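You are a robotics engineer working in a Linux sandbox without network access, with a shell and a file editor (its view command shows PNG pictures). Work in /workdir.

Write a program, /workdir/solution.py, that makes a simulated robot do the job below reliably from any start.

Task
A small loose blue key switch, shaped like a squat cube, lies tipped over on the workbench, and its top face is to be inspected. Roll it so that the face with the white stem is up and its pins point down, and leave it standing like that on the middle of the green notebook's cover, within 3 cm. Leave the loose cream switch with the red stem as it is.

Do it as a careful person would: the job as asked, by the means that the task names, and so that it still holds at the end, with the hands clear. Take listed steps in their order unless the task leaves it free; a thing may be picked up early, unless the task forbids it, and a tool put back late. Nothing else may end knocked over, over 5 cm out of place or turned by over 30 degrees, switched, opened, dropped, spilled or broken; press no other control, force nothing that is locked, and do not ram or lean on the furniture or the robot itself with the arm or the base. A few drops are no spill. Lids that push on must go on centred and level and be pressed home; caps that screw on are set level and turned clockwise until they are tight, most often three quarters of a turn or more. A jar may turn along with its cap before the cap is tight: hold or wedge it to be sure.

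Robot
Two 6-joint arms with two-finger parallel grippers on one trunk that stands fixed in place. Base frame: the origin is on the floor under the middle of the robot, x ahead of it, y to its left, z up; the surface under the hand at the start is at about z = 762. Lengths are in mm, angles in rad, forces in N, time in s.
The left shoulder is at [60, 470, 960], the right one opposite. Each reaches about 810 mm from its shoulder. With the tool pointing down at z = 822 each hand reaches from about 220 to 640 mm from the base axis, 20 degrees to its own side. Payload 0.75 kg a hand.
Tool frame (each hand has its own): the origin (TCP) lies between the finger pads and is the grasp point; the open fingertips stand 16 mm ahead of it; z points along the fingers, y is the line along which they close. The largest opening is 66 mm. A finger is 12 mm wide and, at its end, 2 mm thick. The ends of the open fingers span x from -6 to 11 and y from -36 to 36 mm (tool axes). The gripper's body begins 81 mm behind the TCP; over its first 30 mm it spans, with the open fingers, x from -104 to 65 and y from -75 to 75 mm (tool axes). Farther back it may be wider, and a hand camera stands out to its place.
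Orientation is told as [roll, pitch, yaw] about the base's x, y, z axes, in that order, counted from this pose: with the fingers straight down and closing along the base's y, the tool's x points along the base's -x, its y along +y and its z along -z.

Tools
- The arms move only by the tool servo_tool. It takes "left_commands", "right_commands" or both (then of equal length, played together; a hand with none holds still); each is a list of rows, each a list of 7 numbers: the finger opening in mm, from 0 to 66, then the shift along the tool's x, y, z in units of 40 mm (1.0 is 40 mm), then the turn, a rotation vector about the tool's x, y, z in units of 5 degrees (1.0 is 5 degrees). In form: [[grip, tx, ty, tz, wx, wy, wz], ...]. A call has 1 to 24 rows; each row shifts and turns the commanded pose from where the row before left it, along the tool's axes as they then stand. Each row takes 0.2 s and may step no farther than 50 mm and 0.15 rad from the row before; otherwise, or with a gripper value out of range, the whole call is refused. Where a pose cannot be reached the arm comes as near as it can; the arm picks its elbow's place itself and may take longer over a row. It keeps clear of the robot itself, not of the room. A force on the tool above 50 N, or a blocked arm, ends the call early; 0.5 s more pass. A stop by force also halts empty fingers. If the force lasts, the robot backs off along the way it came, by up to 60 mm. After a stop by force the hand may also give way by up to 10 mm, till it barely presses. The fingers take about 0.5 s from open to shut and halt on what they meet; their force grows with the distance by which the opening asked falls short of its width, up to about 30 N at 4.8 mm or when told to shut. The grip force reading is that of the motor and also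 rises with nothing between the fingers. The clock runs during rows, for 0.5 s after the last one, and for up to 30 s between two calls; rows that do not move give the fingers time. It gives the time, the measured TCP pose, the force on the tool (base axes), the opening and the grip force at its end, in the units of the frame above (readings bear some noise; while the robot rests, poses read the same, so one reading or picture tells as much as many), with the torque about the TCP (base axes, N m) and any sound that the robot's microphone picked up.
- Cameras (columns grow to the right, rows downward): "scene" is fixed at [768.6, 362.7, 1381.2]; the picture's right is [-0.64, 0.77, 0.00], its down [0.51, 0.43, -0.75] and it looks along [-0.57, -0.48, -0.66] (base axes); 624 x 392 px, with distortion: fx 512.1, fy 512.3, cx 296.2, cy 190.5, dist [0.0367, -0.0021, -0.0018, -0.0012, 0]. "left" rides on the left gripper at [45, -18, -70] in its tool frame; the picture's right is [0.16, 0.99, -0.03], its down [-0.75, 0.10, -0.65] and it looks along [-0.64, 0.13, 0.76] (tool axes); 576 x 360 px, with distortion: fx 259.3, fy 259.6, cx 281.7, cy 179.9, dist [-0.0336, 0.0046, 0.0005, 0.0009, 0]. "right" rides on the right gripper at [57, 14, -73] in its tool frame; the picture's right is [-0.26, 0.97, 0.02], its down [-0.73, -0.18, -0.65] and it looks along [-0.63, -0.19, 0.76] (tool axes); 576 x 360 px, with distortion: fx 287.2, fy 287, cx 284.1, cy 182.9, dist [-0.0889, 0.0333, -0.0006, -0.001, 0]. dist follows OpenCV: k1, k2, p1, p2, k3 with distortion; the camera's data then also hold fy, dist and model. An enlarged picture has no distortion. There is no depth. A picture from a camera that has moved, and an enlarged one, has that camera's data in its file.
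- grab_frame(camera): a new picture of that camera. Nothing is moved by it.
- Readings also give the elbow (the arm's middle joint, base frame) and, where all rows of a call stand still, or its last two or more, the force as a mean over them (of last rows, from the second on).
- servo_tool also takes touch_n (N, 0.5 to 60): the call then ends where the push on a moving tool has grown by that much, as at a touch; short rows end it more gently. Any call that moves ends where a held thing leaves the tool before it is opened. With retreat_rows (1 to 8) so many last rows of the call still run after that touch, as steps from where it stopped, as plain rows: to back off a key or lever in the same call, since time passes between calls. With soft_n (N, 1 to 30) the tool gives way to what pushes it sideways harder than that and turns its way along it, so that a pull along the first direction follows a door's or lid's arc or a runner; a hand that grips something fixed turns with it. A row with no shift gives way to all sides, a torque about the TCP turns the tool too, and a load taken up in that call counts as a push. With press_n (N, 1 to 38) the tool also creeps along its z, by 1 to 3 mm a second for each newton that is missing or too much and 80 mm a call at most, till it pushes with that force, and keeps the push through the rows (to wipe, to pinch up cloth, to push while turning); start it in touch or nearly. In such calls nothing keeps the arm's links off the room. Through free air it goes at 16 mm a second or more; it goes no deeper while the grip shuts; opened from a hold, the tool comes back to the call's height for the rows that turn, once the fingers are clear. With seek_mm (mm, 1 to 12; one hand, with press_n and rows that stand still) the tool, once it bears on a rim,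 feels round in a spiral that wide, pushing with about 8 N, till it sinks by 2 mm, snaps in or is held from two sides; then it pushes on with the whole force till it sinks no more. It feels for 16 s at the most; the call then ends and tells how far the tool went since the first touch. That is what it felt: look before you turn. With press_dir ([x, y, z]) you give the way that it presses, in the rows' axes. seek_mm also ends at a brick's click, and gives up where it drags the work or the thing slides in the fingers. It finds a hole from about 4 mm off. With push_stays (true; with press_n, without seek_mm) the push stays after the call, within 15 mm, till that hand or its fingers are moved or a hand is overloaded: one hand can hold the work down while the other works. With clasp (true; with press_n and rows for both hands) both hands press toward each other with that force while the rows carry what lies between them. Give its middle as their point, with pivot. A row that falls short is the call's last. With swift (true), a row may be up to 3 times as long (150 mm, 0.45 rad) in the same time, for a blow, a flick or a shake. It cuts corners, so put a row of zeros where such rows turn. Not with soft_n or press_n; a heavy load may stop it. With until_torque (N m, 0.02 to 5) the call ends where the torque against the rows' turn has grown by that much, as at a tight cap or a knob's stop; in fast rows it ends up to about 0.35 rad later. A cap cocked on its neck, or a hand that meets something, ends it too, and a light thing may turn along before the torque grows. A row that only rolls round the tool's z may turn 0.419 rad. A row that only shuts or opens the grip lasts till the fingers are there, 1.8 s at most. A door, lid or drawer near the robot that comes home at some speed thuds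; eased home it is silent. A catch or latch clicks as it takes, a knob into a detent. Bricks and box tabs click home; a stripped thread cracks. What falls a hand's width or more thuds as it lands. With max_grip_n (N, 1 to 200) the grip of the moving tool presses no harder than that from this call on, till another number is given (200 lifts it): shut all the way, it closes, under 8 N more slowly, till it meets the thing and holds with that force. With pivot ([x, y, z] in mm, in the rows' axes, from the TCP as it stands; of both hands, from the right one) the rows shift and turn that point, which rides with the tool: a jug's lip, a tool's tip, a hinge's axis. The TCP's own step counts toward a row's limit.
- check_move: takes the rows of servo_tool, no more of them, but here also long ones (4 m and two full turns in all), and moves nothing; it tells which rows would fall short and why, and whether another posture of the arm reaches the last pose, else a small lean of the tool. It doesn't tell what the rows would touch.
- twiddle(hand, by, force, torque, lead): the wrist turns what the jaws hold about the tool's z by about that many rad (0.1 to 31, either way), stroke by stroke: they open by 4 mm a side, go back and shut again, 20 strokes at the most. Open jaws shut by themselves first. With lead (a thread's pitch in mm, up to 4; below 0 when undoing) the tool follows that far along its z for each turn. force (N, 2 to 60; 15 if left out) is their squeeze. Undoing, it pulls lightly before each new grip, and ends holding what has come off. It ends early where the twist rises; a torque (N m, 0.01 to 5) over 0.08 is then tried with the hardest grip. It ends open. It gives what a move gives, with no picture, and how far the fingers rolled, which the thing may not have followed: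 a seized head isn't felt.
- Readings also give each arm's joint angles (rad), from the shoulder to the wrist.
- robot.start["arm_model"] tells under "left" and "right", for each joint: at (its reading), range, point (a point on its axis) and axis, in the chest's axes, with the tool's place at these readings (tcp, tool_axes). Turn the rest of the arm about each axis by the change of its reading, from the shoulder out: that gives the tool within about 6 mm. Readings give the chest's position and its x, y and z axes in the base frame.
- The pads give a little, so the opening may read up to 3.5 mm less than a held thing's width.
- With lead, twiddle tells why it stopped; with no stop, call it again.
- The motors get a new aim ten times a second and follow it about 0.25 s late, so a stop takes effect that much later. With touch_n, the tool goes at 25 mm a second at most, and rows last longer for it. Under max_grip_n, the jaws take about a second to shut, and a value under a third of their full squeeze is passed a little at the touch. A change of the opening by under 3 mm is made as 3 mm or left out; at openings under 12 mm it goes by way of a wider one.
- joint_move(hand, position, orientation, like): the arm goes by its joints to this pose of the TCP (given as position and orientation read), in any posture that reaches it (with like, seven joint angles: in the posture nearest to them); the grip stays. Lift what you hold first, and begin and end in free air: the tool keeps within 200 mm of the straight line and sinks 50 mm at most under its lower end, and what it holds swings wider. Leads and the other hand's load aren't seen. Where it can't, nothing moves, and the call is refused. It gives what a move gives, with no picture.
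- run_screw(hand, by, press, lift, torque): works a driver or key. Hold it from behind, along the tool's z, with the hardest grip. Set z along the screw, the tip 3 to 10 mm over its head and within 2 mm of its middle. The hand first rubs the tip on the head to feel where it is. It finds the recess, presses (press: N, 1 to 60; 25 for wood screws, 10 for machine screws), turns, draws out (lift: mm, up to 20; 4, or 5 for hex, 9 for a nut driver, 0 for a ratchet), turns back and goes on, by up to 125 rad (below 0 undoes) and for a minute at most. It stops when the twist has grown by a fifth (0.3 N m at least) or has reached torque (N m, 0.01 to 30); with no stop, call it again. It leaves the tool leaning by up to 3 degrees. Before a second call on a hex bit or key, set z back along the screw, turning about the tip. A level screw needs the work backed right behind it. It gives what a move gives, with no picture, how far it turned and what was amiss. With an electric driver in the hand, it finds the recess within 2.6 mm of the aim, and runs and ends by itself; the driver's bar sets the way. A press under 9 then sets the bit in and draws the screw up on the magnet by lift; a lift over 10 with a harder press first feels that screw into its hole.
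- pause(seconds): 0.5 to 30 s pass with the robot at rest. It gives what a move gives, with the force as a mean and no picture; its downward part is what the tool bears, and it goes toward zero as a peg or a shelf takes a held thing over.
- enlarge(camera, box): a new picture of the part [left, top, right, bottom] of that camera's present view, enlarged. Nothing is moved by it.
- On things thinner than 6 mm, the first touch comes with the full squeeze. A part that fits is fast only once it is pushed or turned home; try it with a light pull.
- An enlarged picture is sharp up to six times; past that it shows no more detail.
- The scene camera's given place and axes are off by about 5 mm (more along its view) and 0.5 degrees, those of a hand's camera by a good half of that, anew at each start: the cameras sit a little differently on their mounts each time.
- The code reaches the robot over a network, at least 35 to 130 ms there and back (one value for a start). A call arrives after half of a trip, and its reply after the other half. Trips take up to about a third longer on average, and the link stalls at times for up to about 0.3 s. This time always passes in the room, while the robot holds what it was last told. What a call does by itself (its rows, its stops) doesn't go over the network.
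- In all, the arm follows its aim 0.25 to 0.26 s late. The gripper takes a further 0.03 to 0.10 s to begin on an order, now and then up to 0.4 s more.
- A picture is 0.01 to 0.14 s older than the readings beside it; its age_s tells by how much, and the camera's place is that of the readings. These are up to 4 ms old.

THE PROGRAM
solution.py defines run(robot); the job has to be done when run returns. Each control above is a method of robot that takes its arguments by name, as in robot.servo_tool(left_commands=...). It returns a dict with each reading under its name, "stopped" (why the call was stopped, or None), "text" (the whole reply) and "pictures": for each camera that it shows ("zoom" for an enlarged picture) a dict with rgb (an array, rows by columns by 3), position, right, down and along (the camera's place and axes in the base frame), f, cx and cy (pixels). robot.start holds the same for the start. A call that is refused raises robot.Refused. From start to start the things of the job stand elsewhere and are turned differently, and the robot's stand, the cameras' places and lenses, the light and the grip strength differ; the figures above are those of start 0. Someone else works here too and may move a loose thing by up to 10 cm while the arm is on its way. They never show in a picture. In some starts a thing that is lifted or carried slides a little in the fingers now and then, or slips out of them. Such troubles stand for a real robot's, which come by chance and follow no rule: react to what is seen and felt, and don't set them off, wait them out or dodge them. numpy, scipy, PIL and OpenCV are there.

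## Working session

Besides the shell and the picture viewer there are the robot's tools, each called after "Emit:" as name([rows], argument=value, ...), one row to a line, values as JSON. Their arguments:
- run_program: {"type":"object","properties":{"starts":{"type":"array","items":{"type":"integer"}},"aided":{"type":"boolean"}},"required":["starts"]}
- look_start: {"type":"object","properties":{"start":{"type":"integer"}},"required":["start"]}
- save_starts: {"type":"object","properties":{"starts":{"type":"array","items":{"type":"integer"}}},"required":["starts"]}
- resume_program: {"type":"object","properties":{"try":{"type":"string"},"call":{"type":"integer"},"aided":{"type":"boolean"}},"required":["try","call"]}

Start 0 reads:
t: 0.0
left_position: [368.1, 198.0, 966.8]
left_orientation: [0.011, 0.009, -0.002]
left_wrist_force: [0.0, -0.2, -0.2]
left_moment: [0.0, 0.02, -0.04]
left_grip_width: 66.0
left_finger_force: 0.0
left_joint angles: [0.724, 0.218, 0.0, 1.6, 0.0, 1.337, 0.721]
left_elbow: [152.0, 388.9, 1240.0]
right_position: [400.9, -116.3, 944.4]
right_orientation: [-0.014, 0.01, 0.002]
right_wrist_force: [0.1, -0.3, 0.2]
right_moment: [0.04, -0.06, 0.0]
right_grip_width: 66.0
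right_finger_force: 0.0
right_joint angles: [0.805, 0.511, 0.0, 1.222, -0.002, 1.428, 0.801]
right_elbow: [198.0, -326.9, 1192.2]
chest position: [-0.0, 0.1, 959.8]
chest axes: [[1.0, 0.0003, 0.0], [-0.0003, 1.0, 0.0], [0.0, 0.0, 1.0]]
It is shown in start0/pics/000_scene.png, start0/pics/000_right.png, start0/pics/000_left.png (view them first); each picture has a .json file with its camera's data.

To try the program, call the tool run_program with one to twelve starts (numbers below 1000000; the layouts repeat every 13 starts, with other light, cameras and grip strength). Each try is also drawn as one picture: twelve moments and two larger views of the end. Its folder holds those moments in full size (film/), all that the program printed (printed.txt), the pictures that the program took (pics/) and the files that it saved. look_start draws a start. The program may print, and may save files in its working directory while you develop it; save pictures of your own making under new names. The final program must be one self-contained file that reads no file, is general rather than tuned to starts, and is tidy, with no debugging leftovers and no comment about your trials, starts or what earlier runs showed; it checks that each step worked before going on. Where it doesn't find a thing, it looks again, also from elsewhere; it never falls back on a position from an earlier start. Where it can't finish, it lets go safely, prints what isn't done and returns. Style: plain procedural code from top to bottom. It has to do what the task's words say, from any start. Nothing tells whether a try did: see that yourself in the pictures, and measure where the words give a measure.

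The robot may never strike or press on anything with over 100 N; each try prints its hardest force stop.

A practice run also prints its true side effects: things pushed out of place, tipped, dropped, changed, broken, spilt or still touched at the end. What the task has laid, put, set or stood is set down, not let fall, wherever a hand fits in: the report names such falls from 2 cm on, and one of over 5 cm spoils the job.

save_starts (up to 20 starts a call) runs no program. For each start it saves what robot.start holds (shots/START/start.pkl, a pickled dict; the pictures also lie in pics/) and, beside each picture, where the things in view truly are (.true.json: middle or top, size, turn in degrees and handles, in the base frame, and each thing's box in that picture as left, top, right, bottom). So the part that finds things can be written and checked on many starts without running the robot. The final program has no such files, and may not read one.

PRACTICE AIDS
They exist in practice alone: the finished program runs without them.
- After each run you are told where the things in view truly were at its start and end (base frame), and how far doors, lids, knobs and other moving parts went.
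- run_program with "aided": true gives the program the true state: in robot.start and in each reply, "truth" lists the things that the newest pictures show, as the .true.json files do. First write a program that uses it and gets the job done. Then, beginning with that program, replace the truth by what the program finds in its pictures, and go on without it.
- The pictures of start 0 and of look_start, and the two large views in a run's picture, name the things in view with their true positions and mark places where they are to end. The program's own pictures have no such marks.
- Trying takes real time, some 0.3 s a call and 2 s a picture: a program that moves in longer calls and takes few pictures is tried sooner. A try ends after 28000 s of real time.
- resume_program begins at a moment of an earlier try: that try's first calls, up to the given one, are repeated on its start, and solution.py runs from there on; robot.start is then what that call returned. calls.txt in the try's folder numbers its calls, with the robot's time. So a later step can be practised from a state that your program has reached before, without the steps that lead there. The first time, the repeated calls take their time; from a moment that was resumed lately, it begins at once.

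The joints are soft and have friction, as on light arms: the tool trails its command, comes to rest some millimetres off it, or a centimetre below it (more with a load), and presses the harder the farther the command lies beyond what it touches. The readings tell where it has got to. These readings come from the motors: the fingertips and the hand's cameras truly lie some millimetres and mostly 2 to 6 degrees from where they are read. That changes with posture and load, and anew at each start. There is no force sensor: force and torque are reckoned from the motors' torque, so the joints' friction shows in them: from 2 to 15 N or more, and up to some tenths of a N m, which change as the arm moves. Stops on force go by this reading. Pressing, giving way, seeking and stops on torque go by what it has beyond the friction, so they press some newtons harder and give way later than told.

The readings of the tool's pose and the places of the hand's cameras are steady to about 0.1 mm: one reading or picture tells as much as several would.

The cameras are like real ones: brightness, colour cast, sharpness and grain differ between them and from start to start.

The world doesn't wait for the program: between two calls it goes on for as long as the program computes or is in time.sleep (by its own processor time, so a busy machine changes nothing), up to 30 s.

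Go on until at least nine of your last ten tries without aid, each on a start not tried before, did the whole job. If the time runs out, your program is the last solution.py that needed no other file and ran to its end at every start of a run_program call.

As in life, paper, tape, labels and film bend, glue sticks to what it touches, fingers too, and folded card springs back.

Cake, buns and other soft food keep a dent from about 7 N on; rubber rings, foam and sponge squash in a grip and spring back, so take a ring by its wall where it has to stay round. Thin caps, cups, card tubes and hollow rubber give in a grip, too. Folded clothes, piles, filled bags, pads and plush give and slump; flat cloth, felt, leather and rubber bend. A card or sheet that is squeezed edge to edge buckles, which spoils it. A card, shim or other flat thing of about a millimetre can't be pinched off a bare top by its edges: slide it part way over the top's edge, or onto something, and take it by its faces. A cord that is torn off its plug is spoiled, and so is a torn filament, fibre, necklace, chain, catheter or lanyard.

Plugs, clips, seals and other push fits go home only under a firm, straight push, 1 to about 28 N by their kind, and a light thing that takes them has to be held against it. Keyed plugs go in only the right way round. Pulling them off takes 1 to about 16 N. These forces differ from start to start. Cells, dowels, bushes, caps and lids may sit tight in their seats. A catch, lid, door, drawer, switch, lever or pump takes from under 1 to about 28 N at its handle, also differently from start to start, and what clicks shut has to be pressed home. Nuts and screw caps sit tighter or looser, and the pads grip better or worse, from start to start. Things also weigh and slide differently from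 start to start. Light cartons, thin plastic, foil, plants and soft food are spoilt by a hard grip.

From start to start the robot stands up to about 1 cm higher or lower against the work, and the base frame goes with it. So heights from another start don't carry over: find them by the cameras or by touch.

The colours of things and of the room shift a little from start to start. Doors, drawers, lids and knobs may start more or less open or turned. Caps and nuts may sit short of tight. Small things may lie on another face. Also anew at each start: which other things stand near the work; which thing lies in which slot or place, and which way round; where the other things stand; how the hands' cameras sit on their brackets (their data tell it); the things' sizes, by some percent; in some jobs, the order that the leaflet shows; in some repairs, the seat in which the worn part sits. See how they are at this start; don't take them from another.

```bash
cd /workdir; ls -laR . | head -50; cat start0/pics/*.json; nproc; python3 -c "import cv2, scipy, numpy; print(cv2.__version__, scipy.__version__, numpy.__version__)"
```

```text
.:
total 16
drwxr-xr-x  4 agent agent 4096 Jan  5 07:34 .
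drwxr-xr-x 22 root  root  4096 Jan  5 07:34 ..
drwxr-xr-x  2 agent agent 4096 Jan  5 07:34 pics
drwxr-xr-x  3 agent agent 4096 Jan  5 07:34 start0

./pics:
total 8
drwxr-xr-x 2 agent agent 4096 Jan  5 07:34 .
drwxr-xr-x 4 agent agent 4096 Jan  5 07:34 ..

./start0:
total 12
drwxr-xr-x 3 agent agent 4096 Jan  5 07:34 .
drwxr-xr-x 4 agent agent 4096 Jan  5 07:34 ..
drwxr-xr-x 2 agent agent 4096 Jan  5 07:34 pics

./start0/pics:
total 916
drwxr-xr-x 2 agent agent   4096 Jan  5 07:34 .
drwxr-xr-x 3 agent agent   4096 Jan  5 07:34 ..
-rw-r--r-- 1 agent agent    273 Jan  1  1970 000_left.json
-rw-r--r-- 1 agent agent 304330 Jan  1  1970 000_left.png
-rw-r--r-- 1 agent agent    278 Jan  1  1970 000_right.json
-rw-r--r-- 1 agent agent 253738 Jan  1  1970 000_right.png
-rw-r--r-- 1 agent agent    274 Jan  1  1970 000_scene.json
-rw-r--r-- 1 agent agent 352384 Jan  1  1970 000_scene.png
{"position": [324.6, 178.9, 1037.4], "right": [-0.159, 0.9862, 0.0454], "down": [0.7589, 0.0926, 0.6447], "along": [0.6315, 0.1369, -0.7631], "f": 259.3, "cx": 281.7, "cy": 179.9, "fy": 259.6, "dist": [-0.0336, 0.0046, 0.0005, 0.0009, 0], "model": "radial", "age_s": 0.047}{"position": [346.4, -101.3, 1018.2], "right": [0.2531, 0.9665, -0.0417], "down": [0.7424, -0.1664, 0.6491], "along": [0.6204, -0.1953, -0.7596], "f": 287.2, "cx": 284.1, "cy": 182.9, "fy": 287.0, "dist": [-0.0889, 0.0333, -0.0006, -0.001, 0], "model": "radial", "age_s": 0.024}{"position": [768.6, 362.7, 1381.2], "right": [-0.6429, 0.766, 0.0], "down": [0.5093, 0.4275, -0.7469], "along": [-0.5721, -0.4802, -0.6649], "f": 512.1, "cx": 296.2, "cy": 190.5, "fy": 512.3, "dist": [0.0367, -0.0021, -0.0018, -0.0012, 0], "model": "radial", "age_s": 0.03}2
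4.12.0 1.16.1 2.3.5
```

View /workdir/start0/pics/000_scene.png

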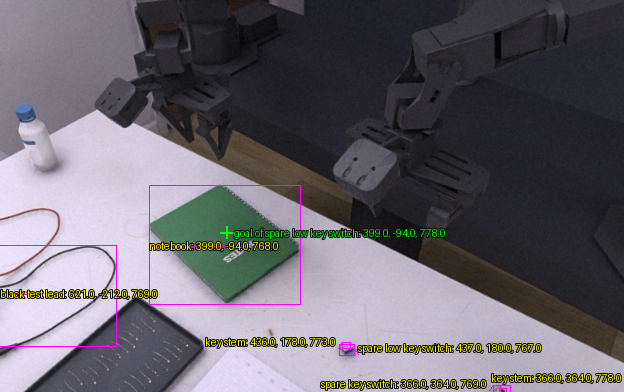

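View /workdir/start0/pics/000_right.png

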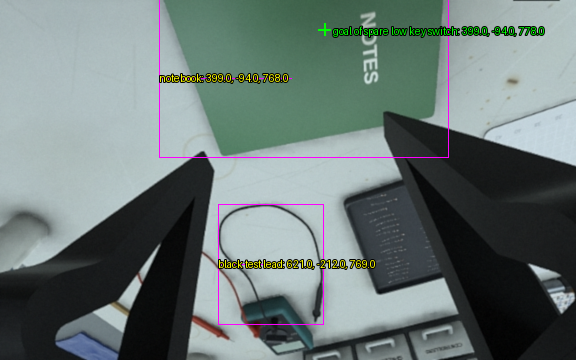

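View /workdir/start0/pics/000_left.png

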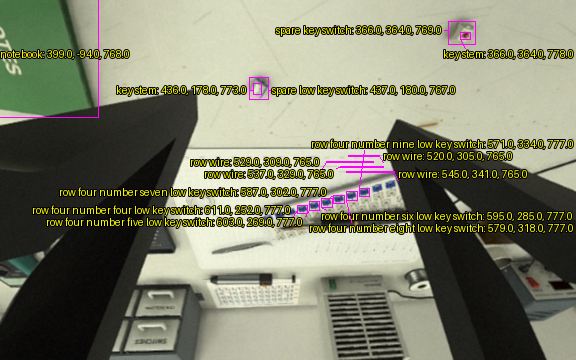

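Emit:
save_starts(starts=[0,1,2,3,4,5,6,7,8,9,10,11,12,13,14,15,16,17,18,19])

```text
shots/0: start.pkl, pics/000_scene.true.json, pics/000_right.true.json, pics/000_left.true.json
shots/1: start.pkl, pics/000_scene.true.json, pics/000_right.true.json, pics/000_left.true.json
shots/2: start.pkl, pics/000_scene.true.json, pics/000_right.true.json, pics/000_left.true.json
shots/3: start.pkl, pics/000_scene.true.json, pics/000_right.true.json, pics/000_left.true.json
shots/4: start.pkl, pics/000_scene.true.json, pics/000_right.true.json, pics/000_left.true.json
shots/5: start.pkl, pics/000_scene.true.json, pics/000_right.true.json, pics/000_left.true.json
shots/6: start.pkl, pics/000_scene.true.json, pics/000_right.true.json, pics/000_left.true.json
shots/7: start.pkl, pics/000_scene.true.json, pics/000_right.true.json, pics/000_left.true.json
shots/8: start.pkl, pics/000_scene.true.json, pics/000_right.true.json, pics/000_left.true.json
shots/9: start.pkl, pics/000_scene.true.json, pics/000_right.true.json, pics/000_left.true.json
shots/10: start.pkl, pics/000_scene.true.json, pics/000_right.true.json, pics/000_left.true.json
shots/11: start.pkl, pics/000_scene.true.json, pics/000_right.true.json, pics/000_left.true.json
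shots/12: start.pkl, pics/000_scene.true.json, pics/000_right.true.json, pics/000_left.true.json
shots/13: start.pkl, pics/000_scene.true.json, pics/000_right.true.json, pics/000_left.true.json
shots/14: start.pkl, pics/000_scene.true.json, pics/000_right.true.json, pics/000_left.true.json
shots/15: start.pkl, pics/000_scene.true.json, pics/000_right.true.json, pics/000_left.true.json
shots/16: start.pkl, pics/000_scene.true.json, pics/000_right.true.json, pics/000_left.true.json
shots/17: start.pkl, pics/000_scene.true.json, pics/000_right.true.json, pics/000_left.true.json
shots/18: start.pkl, pics/000_scene.true.json, pics/000_right.true.json, pics/000_left.true.json
shots/19: start.pkl, pics/000_scene.true.json, pics/000_right.true.json, pics/000_left.true.json
```

```bash
cd /workdir; ls shots/0/pics; for c in scene left right; do cat shots/0/pics/000_$c.true.json; echo; done; python3 -c "
import pickle
s=pickle.load(open('shots/0/start.pkl','rb'))
for k,v in s.items():
    if k=='pictures':
        for c,p in v.items(): print(c,{a:(b if a!='rgb' else b.shape) for a,b in p.items()})
    else: print(k,repr(v))
"
```

```text
000_left.json
000_left.png
000_left.true.json
000_right.json
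000_right.png
000_right.true.json
000_scene.json
000_scene.png
000_scene.true.json
{"time_s": 0.0, "things": [{"name": "spare low key switch", "centre": [437.0, 180.0, 767.0], "size": [15.0, 15.0, 11.0], "yaw": -24.0, "tilt": 27, "foot_top_z": [759.0, 775.0], "box": [339, 344, 354, 355]}, {"name": "notebook", "centre": [399.0, -94.0, 768.0], "size": [155.0, 210.0, 13.0], "yaw": -7.0, "tilt": 0, "foot_top_z": [762.0, 775.0], "box": [149, 185, 300, 304]}, {"name": "key stem", "centre": [436.0, 178.0, 773.0], "handles": [[436.0, 177.0, 774.0]], "moves": "slides", "axis": [0.19, 0.41, -0.89], "now": -0.0, "shut_open": [0.0, 3.0], "box": [342, 342, 350, 348]}, {"name": "key stem", "centre": [366.0, 364.0, 778.0], "handles": [[366.0, 364.0, 780.0]], "moves": "slides", "axis": [0.0, 0.0, -1.0], "now": -0.0, "shut_open": [0.0, 4.0], "box": [499, 388, 506, 395]}, {"name": "spare key switch", "centre": [366.0, 364.0, 769.0], "size": [15.0, 15.0, 15.0], "yaw": -96.0, "tilt": 0, "foot_top_z": [762.0, 777.0], "box": [493, 385, 510, 395]}, {"name": "row wire", "centre": [520.0, 305.0, 765.0], "size": [73.0, 1.0, 1.0], "yaw": -86.0, "tilt": 0, "foot_top_z": [765.0, 765.0]}, {"name": "row wire", "centre": [529.0, 309.0, 765.0], "size": [73.0, 1.0, 1.0], "yaw": -86.0, "tilt": 0, "foot_top_z": [765.0, 765.0]}, {"name": "row wire", "centre": [537.0, 329.0, 765.0], "size": [73.0, 2.0, 1.0], "yaw": -86.0, "tilt": 0, "foot_top_z": [765.0, 765.0]}, {"name": "black test lead", "centre": [621.0, -212.0, 769.0], "corners": [[720.0, -250.0, 808.0], [714.0, -165.0, 766.0], [553.0, -176.0, 763.0], [553.0, -251.0, 763.0]], "top_z": 808.0, "box": [-32, 245, 116, 346]}, {"name": "row wire", "centre": [545.0, 341.0, 765.0], "size": [73.0, 1.0, 1.0], "yaw": -86.0, "tilt": 0, "foot_top_z": [765.0, 765.0]},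 {"name": "row four number seven low key switch", "centre": [587.0, 302.0, 777.0], "size": [15.0, 15.0, 11.0], "yaw": 116.0, "tilt": 180, "foot_top_z": [772.0, 783.0]}, {"name": "row four number six low key switch", "centre": [595.0, 285.0, 777.0], "size": [15.0, 15.0, 11.0], "yaw": 116.0, "tilt": 180, "foot_top_z": [772.0, 783.0]}, {"name": "row four number eight low key switch", "centre": [579.0, 318.0, 777.0], "size": [15.0, 15.0, 11.0], "yaw": 116.0, "tilt": 180, "foot_top_z": [772.0, 783.0]}, {"name": "row four number five low key switch", "centre": [603.0, 269.0, 777.0], "size": [15.0, 15.0, 11.0], "yaw": 116.0, "tilt": 180, "foot_top_z": [772.0, 783.0]}, {"name": "row four number nine low key switch", "centre": [571.0, 334.0, 777.0], "size": [15.0, 15.0, 11.0], "yaw": 116.0, "tilt": 180, "foot_top_z": [772.0, 783.0]}, {"name": "row four number four low key switch", "centre": [611.0, 252.0, 777.0], "size": [15.0, 15.0, 11.0], "yaw": 116.0, "tilt": 180, "foot_top_z": [772.0, 783.0]}]}
{"time_s": 0.0, "things": [{"name": "spare low key switch", "centre": [437.0, 180.0, 767.0], "size": [15.0, 15.0, 11.0], "yaw": -24.0, "tilt": 27, "foot_top_z": [759.0, 775.0], "box": [249, 77, 268, 99]}, {"name": "notebook", "centre": [399.0, -94.0, 768.0], "size": [155.0, 210.0, 13.0], "yaw": -7.0, "tilt": 0, "foot_top_z": [762.0, 775.0], "box": [-14, -6, 98, 117]}, {"name": "key stem", "centre": [436.0, 178.0, 773.0], "handles": [[436.0, 177.0, 774.0]], "moves": "slides", "axis": [0.19, 0.41, -0.89], "now": -0.0, "shut_open": [0.0, 3.0], "box": [253, 83, 261, 94]}, {"name": "key stem", "centre": [366.0, 364.0, 778.0], "handles": [[366.0, 364.0, 780.0]], "moves": "slides", "axis": [0.0, 0.0, -1.0], "now": -0.0, "shut_open": [0.0, 4.0], "box": [460, 32, 470, 39]}, {"name": "spare key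 switch", "centre": [366.0, 364.0, 769.0], "size": [15.0, 15.0, 15.0], "yaw": -96.0, "tilt": 0, "foot_top_z": [762.0, 777.0], "box": [448, 21, 475, 44]}, {"name": "row wire", "centre": [520.0, 305.0, 765.0], "size": [73.0, 1.0, 1.0], "yaw": -86.0, "tilt": 0, "foot_top_z": [765.0, 765.0], "box": [348, 155, 379, 156]}, {"name": "row wire", "centre": [529.0, 309.0, 765.0], "size": [73.0, 1.0, 1.0], "yaw": -86.0, "tilt": 0, "foot_top_z": [765.0, 765.0], "box": [326, 161, 373, 162]}, {"name": "row wire", "centre": [537.0, 329.0, 765.0], "size": [73.0, 2.0, 1.0], "yaw": -86.0, "tilt": 0, "foot_top_z": [765.0, 765.0], "box": [340, 166, 383, 167]}, {"name": "black test lead", "centre": [621.0, -212.0, 769.0], "corners": [[720.0, -250.0, 808.0], [714.0, -165.0, 766.0], [553.0, -176.0, 763.0], [553.0, -251.0, 763.0]], "top_z": 808.0}, {"name": "row wire", "centre": [545.0, 341.0, 765.0], "size": [73.0, 1.0, 1.0], "yaw": -86.0, "tilt": 0, "foot_top_z": [765.0, 765.0], "box": [346, 171, 394, 172]}, {"name": "row four number seven low key switch", "centre": [587.0, 302.0, 777.0], "size": [15.0, 15.0, 11.0], "yaw": 116.0, "tilt": 180, "foot_top_z": [772.0, 783.0], "box": [333, 195, 344, 203]}, {"name": "row four number six low key switch", "centre": [595.0, 285.0, 777.0], "size": [15.0, 15.0, 11.0], "yaw": 116.0, "tilt": 180, "foot_top_z": [772.0, 783.0], "box": [321, 198, 332, 207]}, {"name": "row four number eight low key switch", "centre": [579.0, 318.0, 777.0], "size": [15.0, 15.0, 11.0], "yaw": 116.0, "tilt": 180, "foot_top_z": [772.0, 783.0], "box": [346, 191, 357, 200]}, {"name": "row four number five low key switch", "centre": [603.0, 269.0, 777.0], "size": [15.0, 15.0, 11.0], "yaw": 116.0, "tilt": 180, "foot_top_z": [772.0, 783.0], "box": [309, 201, 319, 210]}, {"name": "row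 four number nine low key switch", "centre": [571.0, 334.0, 777.0], "size": [15.0, 15.0, 11.0], "yaw": 116.0, "tilt": 180, "foot_top_z": [772.0, 783.0], "box": [359, 188, 369, 196]}, {"name": "row four number four low key switch", "centre": [611.0, 252.0, 777.0], "size": [15.0, 15.0, 11.0], "yaw": 116.0, "tilt": 180, "foot_top_z": [772.0, 783.0], "box": [297, 205, 307, 213]}]}
{"time_s": 0.0, "things": [{"name": "spare low key switch", "centre": [437.0, 180.0, 767.0], "size": [15.0, 15.0, 11.0], "yaw": -24.0, "tilt": 27, "foot_top_z": [759.0, 775.0]}, {"name": "notebook", "centre": [399.0, -94.0, 768.0], "size": [155.0, 210.0, 13.0], "yaw": -7.0, "tilt": 0, "foot_top_z": [762.0, 775.0], "box": [159, -3, 448, 157]}, {"name": "key stem", "centre": [436.0, 178.0, 773.0], "handles": [[436.0, 177.0, 774.0]], "moves": "slides", "axis": [0.19, 0.41, -0.89], "now": -0.0, "shut_open": [0.0, 3.0]}, {"name": "key stem", "centre": [366.0, 364.0, 778.0], "handles": [[366.0, 364.0, 780.0]], "moves": "slides", "axis": [0.0, 0.0, -1.0], "now": -0.0, "shut_open": [0.0, 4.0]}, {"name": "spare key switch", "centre": [366.0, 364.0, 769.0], "size": [15.0, 15.0, 15.0], "yaw": -96.0, "tilt": 0, "foot_top_z": [762.0, 777.0]}, {"name": "row wire", "centre": [520.0, 305.0, 765.0], "size": [73.0, 1.0, 1.0], "yaw": -86.0, "tilt": 0, "foot_top_z": [765.0, 765.0]}, {"name": "row wire", "centre": [529.0, 309.0, 765.0], "size": [73.0, 1.0, 1.0], "yaw": -86.0, "tilt": 0, "foot_top_z": [765.0, 765.0]}, {"name": "row wire", "centre": [537.0, 329.0, 765.0], "size": [73.0, 2.0, 1.0], "yaw": -86.0, "tilt": 0, "foot_top_z": [765.0, 765.0]}, {"name": "black test lead", "centre": [621.0, -212.0, 769.0], "corners": [[720.0, -250.0, 808.0], [714.0, -165.0, 766.0], [553.0, -176.0, 763.0], [553.0, -251.0, 763.0]],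 "top_z": 808.0, "box": [218, 204, 323, 324]}, {"name": "row wire", "centre": [545.0, 341.0, 765.0], "size": [73.0, 1.0, 1.0], "yaw": -86.0, "tilt": 0, "foot_top_z": [765.0, 765.0]}, {"name": "row four number seven low key switch", "centre": [587.0, 302.0, 777.0], "size": [15.0, 15.0, 11.0], "yaw": 116.0, "tilt": 180, "foot_top_z": [772.0, 783.0]}, {"name": "row four number six low key switch", "centre": [595.0, 285.0, 777.0], "size": [15.0, 15.0, 11.0], "yaw": 116.0, "tilt": 180, "foot_top_z": [772.0, 783.0]}, {"name": "row four number eight low key switch", "centre": [579.0, 318.0, 777.0], "size": [15.0, 15.0, 11.0], "yaw": 116.0, "tilt": 180, "foot_top_z": [772.0, 783.0]}, {"name": "row four number five low key switch", "centre": [603.0, 269.0, 777.0], "size": [15.0, 15.0, 11.0], "yaw": 116.0, "tilt": 180, "foot_top_z": [772.0, 783.0]}, {"name": "row four number nine low key switch", "centre": [571.0, 334.0, 777.0], "size": [15.0, 15.0, 11.0], "yaw": 116.0, "tilt": 180, "foot_top_z": [772.0, 783.0]}, {"name": "row four number four low key switch", "centre": [611.0, 252.0, 777.0], "size": [15.0, 15.0, 11.0], "yaw": 116.0, "tilt": 180, "foot_top_z": [772.0, 783.0]}]}
stopped None
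text 't: 0.0\nleft_position: [368.1, 198.0, 966.8]\nleft_orientation: [0.011, 0.009, -0.002]\nleft_wrist_force: [0.0, -0.2, -0.2]\nleft_moment: [0.0, 0.02, -0.04]\nleft_grip_width: 66.0\nleft_finger_force: 0.0\nleft_joint angles: [0.724, 0.218, 0.0, 1.6, 0.0, 1.337, 0.721]\nleft_elbow: [152.0, 388.9, 1240.0]\nright_position: [400.9, -116.3, 944.4]\nright_orientation: [-0.014, 0.01, 0.002]\nright_wrist_force: [0.1, -0.3, 0.2]\nright_moment: [0.04, -0.06, 0.0]\nright_grip_width: 66.0\nright_finger_force: 0.0\nright_joint angles: [0.805, 0.511, 0.0, 1.222, -0.002, 1.428, 0.801]\nright_elbow: [198.0, -326.9, 1192.2]\nchest position: [-0.0, 0.1, 959.8]\nchest axes: [[1.0, 0.0003, 0.0], [-0.0003, 1.0, 0.0], [0.0, 0.0, 1.0]]'
t 0.0
left_position [368.1, 198.0, 966.8]
left_orientation [0.011, 0.009, -0.002]
left_wrist_force [0.0, -0.2, -0.2]
left_moment [0.0, 0.02, -0.04]
left_grip_width 66.0
left_finger_force 0.0
left_joint angles [0.724, 0.218, 0.0, 1.6, 0.0, 1.337, 0.721]
left_elbow [152.0, 388.9, 1240.0]
right_position [400.9, -116.3, 944.4]
right_orientation [-0.014, 0.01, 0.002]
right_wrist_force [0.1, -0.3, 0.2]
right_moment [0.04, -0.06, 0.0]
right_grip_width 66.0
right_finger_force 0.0
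right_joint angles [0.805, 0.511, 0.0, 1.222, -0.002, 1.428, 0.801]
right_elbow [198.0, -326.9, 1192.2]
chest position [-0.0, 0.1, 959.8]
chest axes [[1.0, 0.0003, 0.0], [-0.0003, 1.0, 0.0], [0.0, 0.0, 1.0]]
scene {'position': array([ 768.6,  362.7, 1381.2]), 'right': array([-0.6429,  0.766 ,  0.    ]), 'down': array([ 0.5093,  0.4275, -0.7469]), 'along': array([-0.5721, -0.4802, -0.6649]), 'f': 512.1, 'cx': 296.2, 'cy': 190.5, 'fy': 512.3, 'dist': array([ 0.0367, -0.0021, -0.0018, -0.0012,  0.    ]), 'model': 'radial', 'age_s': 0.03, 'rgb': (392, 624, 3)}
right {'position': array([ 346.4, -101.3, 1018.2]), 'right': array([ 0.2531,  0.9665, -0.0417]), 'down': array([ 0.7424, -0.1664,  0.6491]), 'along': array([ 0.6204, -0.1953, -0.7596]), 'f': 287.2, 'cx': 284.1, 'cy': 182.9, 'fy': 287.0, 'dist': array([-0.0889,  0.0333, -0.0006, -0.001 ,  0.    ]), 'model': 'radial', 'age_s': 0.024, 'rgb': (360, 576, 3)}
left {'position': array([ 324.6,  178.9, 1037.4]), 'right': array([-0.159 ,  0.9862,  0.0454]), 'down': array([0.7589, 0.0926, 0.6447]), 'along': array([ 0.6315,  0.1369, -0.7631]), 'f': 259.3, 'cx': 281.7, 'cy': 179.9, 'fy': 259.6, 'dist': array([-0.0336,  0.0046,  0.0005,  0.0009,  0.    ]), 'model': 'radial', 'age_s': 0.047, 'rgb': (360, 576, 3)}
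arm_model {'left': {'at': [0.72361, 0.21799, 0.0, 1.60047, -0.00087, 1.3371, 0.72152], 'range': [[-3.05433, 3.05433], [-1.81514, 1.22173], [0.0, 0.0], [0.03491, 3.10669], [-3.05433, 3.05433], [-1.8326, 2.19911], [-3.05433, 3.05433]], 'point': [[60.0, 470.0, -48.0], [60.0, 470.0, 0.0], [60.0, 470.0, 0.0], [152.2, 388.6, 280.0], [297.5, 260.2, 231.0], [370.2, 196.0, 206.5], [369.1, 197.0, 101.8]], 'axis': [[0.0, 0.0, -1.0], [0.6621, 0.7494, 0.0], [0.0, 0.0, 0.0], [0.6621, 0.7494, 0.0], [-0.7266, 0.6419, 0.2451], [0.6622, 0.7493, 0.0008], [0.0099, -0.0099, 0.9999]], 'slides': [False, False, False, False, False, False, False], 'tcp': [368.3, 198.0, 6.8], 'tool_axes': [[-1.0, 0.0015, 0.0091], [0.0015, 1.0, 0.0098], [-0.0091, 0.0099, -0.9999]]}, 'right': {'at': [0.80425, 0.51156, 0.0, 1.22138, -0.0014, 1.42733, 0.80146], 'range': [[-3.05433, 3.05433], [-1.81514, 1.22173], [0.0, 0.0], [0.03491, 3.10669], [-3.05433, 3.05433], [-1.8326, 2.19911], [-3.05433, 3.05433]], 'point': [[60.0, -470.0, -48.1], [60.0, -470.0, 0.0], [60.0, -470.0, 0.0], [197.9, -326.8, 232.4], [334.8, -184.6, 200.1], [403.3, -113.6, 184.0], [402.0, -115.1, 79.3]], 'axis': [[0.0, 0.0, 1.0], [-0.7203, 0.6937, 0.0], [0.0, 0.0, 0.0], [-0.7203, 0.6937, 0.0], [0.6846, 0.7108, -0.1615], [-0.7204, 0.6935, -0.0013], [-0.012, -0.0144, -0.9998]], 'slides': [False, False, False, False, False, False, False], 'tcp': [401.0, -116.4, -15.7], 'tool_axes': [[-0.9999, -0.0021, 0.0112], [-0.0023, 0.9999, -0.0144], [-0.0112, -0.0144, -0.9998]]}}
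```

```bash
cd /workdir; mkdir -p tmp; cat > mont.py <<'E'
import pickle,sys,numpy as np,cv2
from PIL import Image
def mont(ims,cols,name):
    h=max(i.shape[0] for i in ims);w=max(i.shape[1] for i in ims)
    rows=(len(ims)+cols-1)//cols
    M=np.zeros((rows*h,cols*w,3),np.uint8)
    for k,i in enumerate(ims):
        M[k//cols*h:k//cols*h+i.shape[0],k%cols*w:k%cols*w+i.shape[1]]=i
    Image.fromarray(M).save(name)
if __name__=='__main__':
  for cam in ['scene','left','right']:
    for a in (0,9):
        ims=[]
        for s in range(a,a+9):
            d=pickle.load(open(f'shots/{s}/start.pkl','rb'))
            im=d['pictures'][cam]['rgb'].copy()
            cv2.putText(im,str(s),(5,25),0,0.8,(255,255,0),2)
            ims.append(im)
        mont(ims,3,f'tmp/m_{cam}_{a}.png')
E
python3 mont.py
```

```text
(no output)
```

View /workdir/tmp/m_scene_0.png

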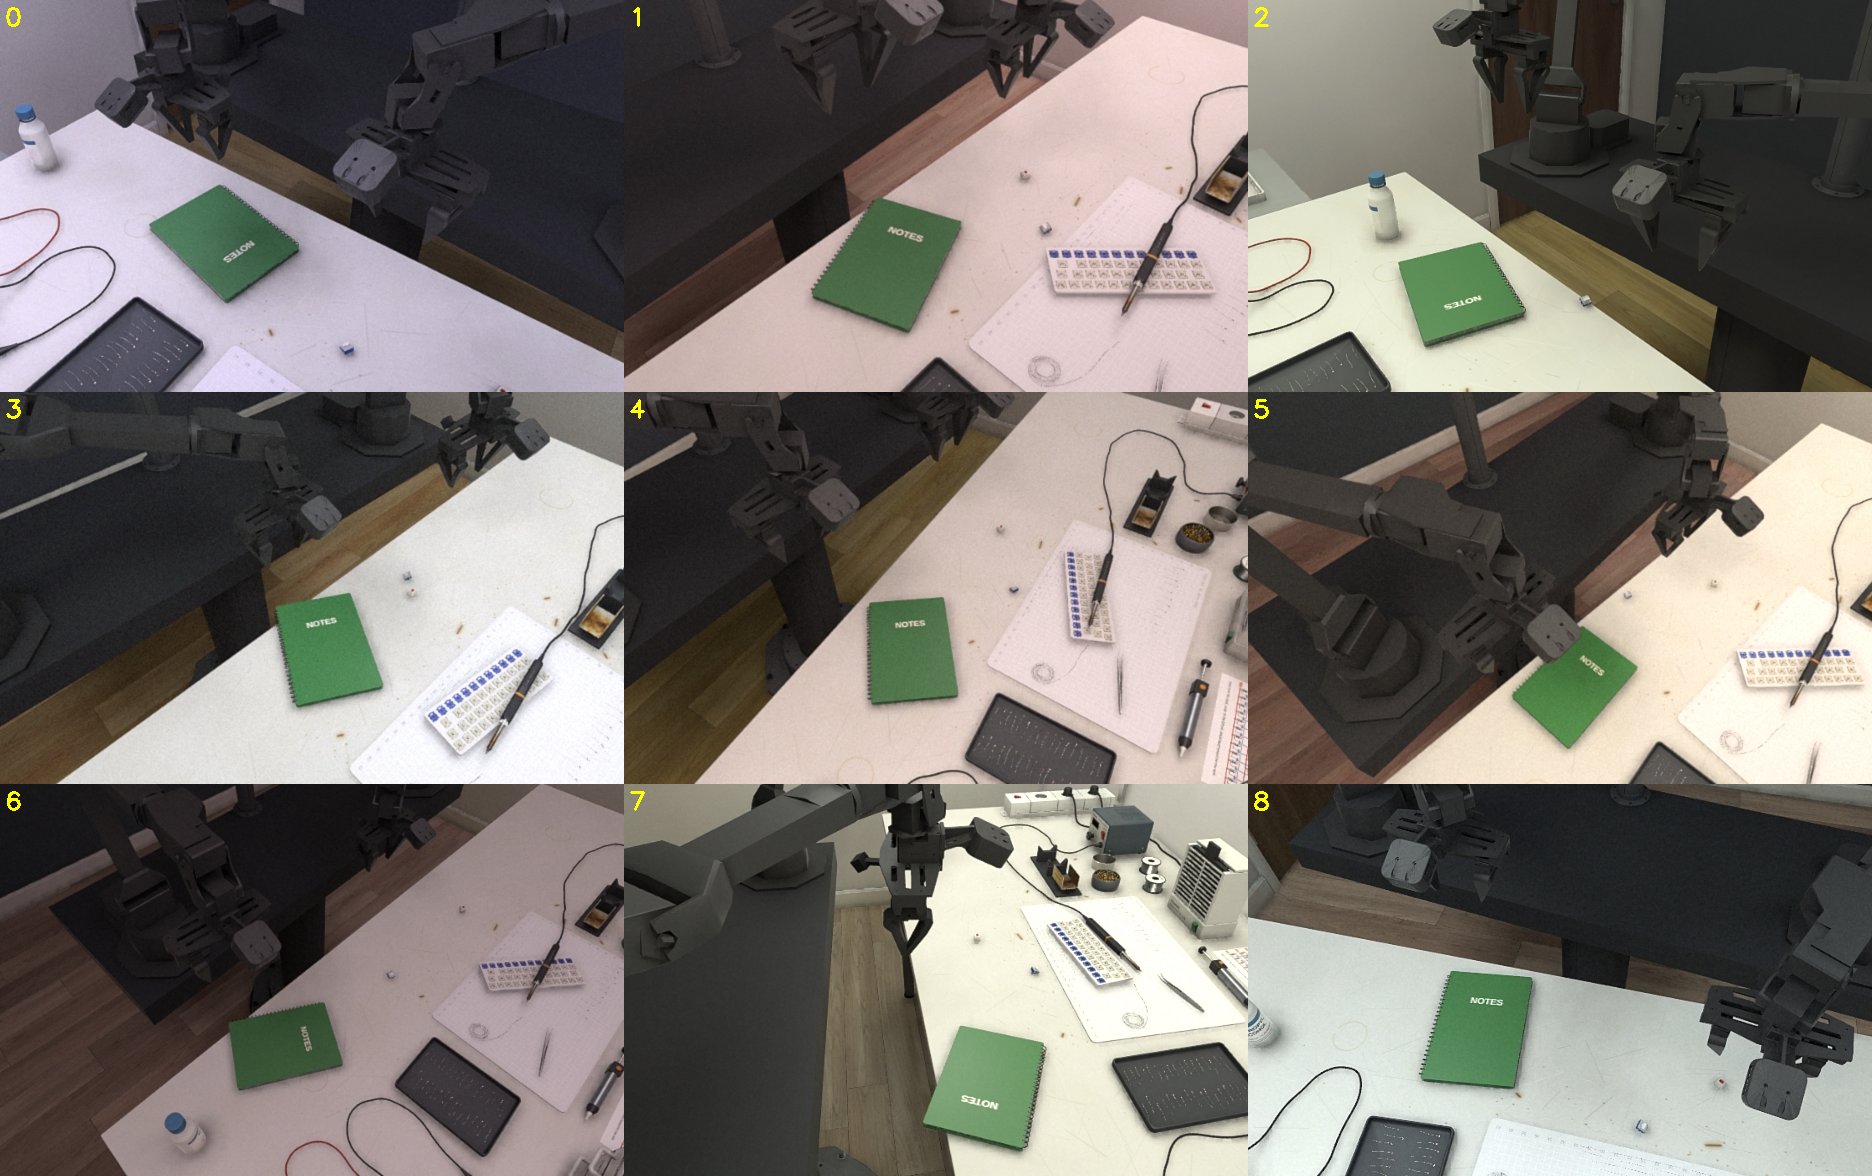

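```bash
cd /workdir; cat > truth.py <<'E'
import json,pickle,sys,glob,numpy as np
def things(s):
    out=[]
    for c in ['scene','left','right']:
        for t in json.load(open(f'shots/{s}/pics/000_{c}.true.json'))['things']:
            m=[o for o in out if o['name']==t['name'] and o['centre']==t['centre']]
            if not m: t['boxes']={}; out.append(t); m=[t]
            if 'box' in t: m[0]['boxes'][c]=t['box']
    return out
def get(s):
    T=things(s)
    sw=[t for t in T if t['name']=='spare low key switch'][0]
    st=min([t for t in T if t['name']=='key stem'],key=lambda t:np.linalg.norm(np.array(t['centre'])-sw['centre']))
    nb=[t for t in T if t['name']=='notebook'][0]
    cr=[t for t in T if t['name']=='spare key switch']
    return sw,st,nb,(cr[0] if cr else None)
def starts(): return sorted(int(p.split('/')[1]) for p in glob.glob('shots/*'))
if __name__=='__main__':
  for s in starts():
    sw,st,nb,cr=get(s)
    print(s,s%13,sw['centre'],sw['size'],sw['yaw'],sw['tilt'],sw['foot_top_z'],'ax',st['axis'],'|nb',nb['centre'],nb['size'],nb['yaw'],nb['foot_top_z'],'|cr',cr and cr['centre'],cr and cr['tilt'],list(sw['boxes']))
E
python3 truth.py
```

```text
0 0 [437.0, 180.0, 767.0] [15.0, 15.0, 11.0] -24.0 27 [759.0, 775.0] ax [0.19, 0.41, -0.89] |nb [399.0, -94.0, 768.0] [155.0, 210.0, 13.0] -7.0 [762.0, 775.0] |cr [366.0, 364.0, 769.0] 0 ['scene', 'left']
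1 1 [515.0, 79.0, 758.0] [15.0, 15.0, 11.0] -30.0 27 [750.0, 766.0] ax [0.23, 0.39, -0.89] |nb [364.0, -121.0, 759.0] [155.0, 210.0, 13.0] 17.0 [753.0, 766.0] |cr [424.0, 164.0, 760.0] 0 ['scene', 'left']
2 2 [301.0, -164.0, 763.0] [15.0, 15.0, 11.0] 167.0 27 [755.0, 771.0] ax [-0.1, -0.44, -0.89] |nb [422.0, -328.0, 764.0] [155.0, 210.0, 13.0] -19.0 [758.0, 771.0] |cr [449.0, 141.0, 765.0] 0 ['scene', 'left', 'right']
3 3 [384.0, 213.0, 757.0] [15.0, 15.0, 11.0] -32.0 27 [749.0, 766.0] ax [0.24, 0.38, -0.89] |nb [396.0, -26.0, 759.0] [155.0, 210.0, 13.0] 62.0 [752.0, 765.0] |cr [421.0, 185.0, 760.0] 0 ['scene', 'left', 'right']
4 4 [593.0, 115.0, 774.0] [15.0, 15.0, 11.0] -112.0 27 [766.0, 783.0] ax [0.42, -0.17, -0.89] |nb [509.0, -122.0, 776.0] [155.0, 210.0, 13.0] 43.0 [769.0, 782.0] |cr [479.0, 246.0, 777.0] 0 ['scene', 'left', 'right']
5 5 [284.0, -11.0, 771.0] [15.0, 15.0, 11.0] -33.0 27 [763.0, 780.0] ax [0.0, 0.0, -1.0] |nb [327.0, -249.0, 773.0] [155.0, 210.0, 13.0] -1.0 [766.0, 779.0] |cr [416.0, 142.0, 774.0] 0 ['scene']
6 6 [457.0, -151.0, 764.0] [15.0, 15.0, 11.0] 70.0 27 [755.0, 772.0] ax [-0.43, 0.16, -0.89] |nb [401.0, -441.0, 765.0] [155.0, 210.0, 13.0] -32.0 [758.0, 771.0] |cr [466.0, 147.0, 766.0] 0 ['scene', 'right']Traceback (most recent call last):
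  File "/workdir/truth.py", line 20, in <module>
    sw,st,nb,cr=get(s)
                ~~~^^^
  File "/workdir/truth.py", line 13, in get
    st=min([t for t in T if t['name']=='key stem'],key=lambda t:np.linalg.norm(np.array(t['centre'])-sw['centre']))
ValueError: min() iterable argument is empty
```

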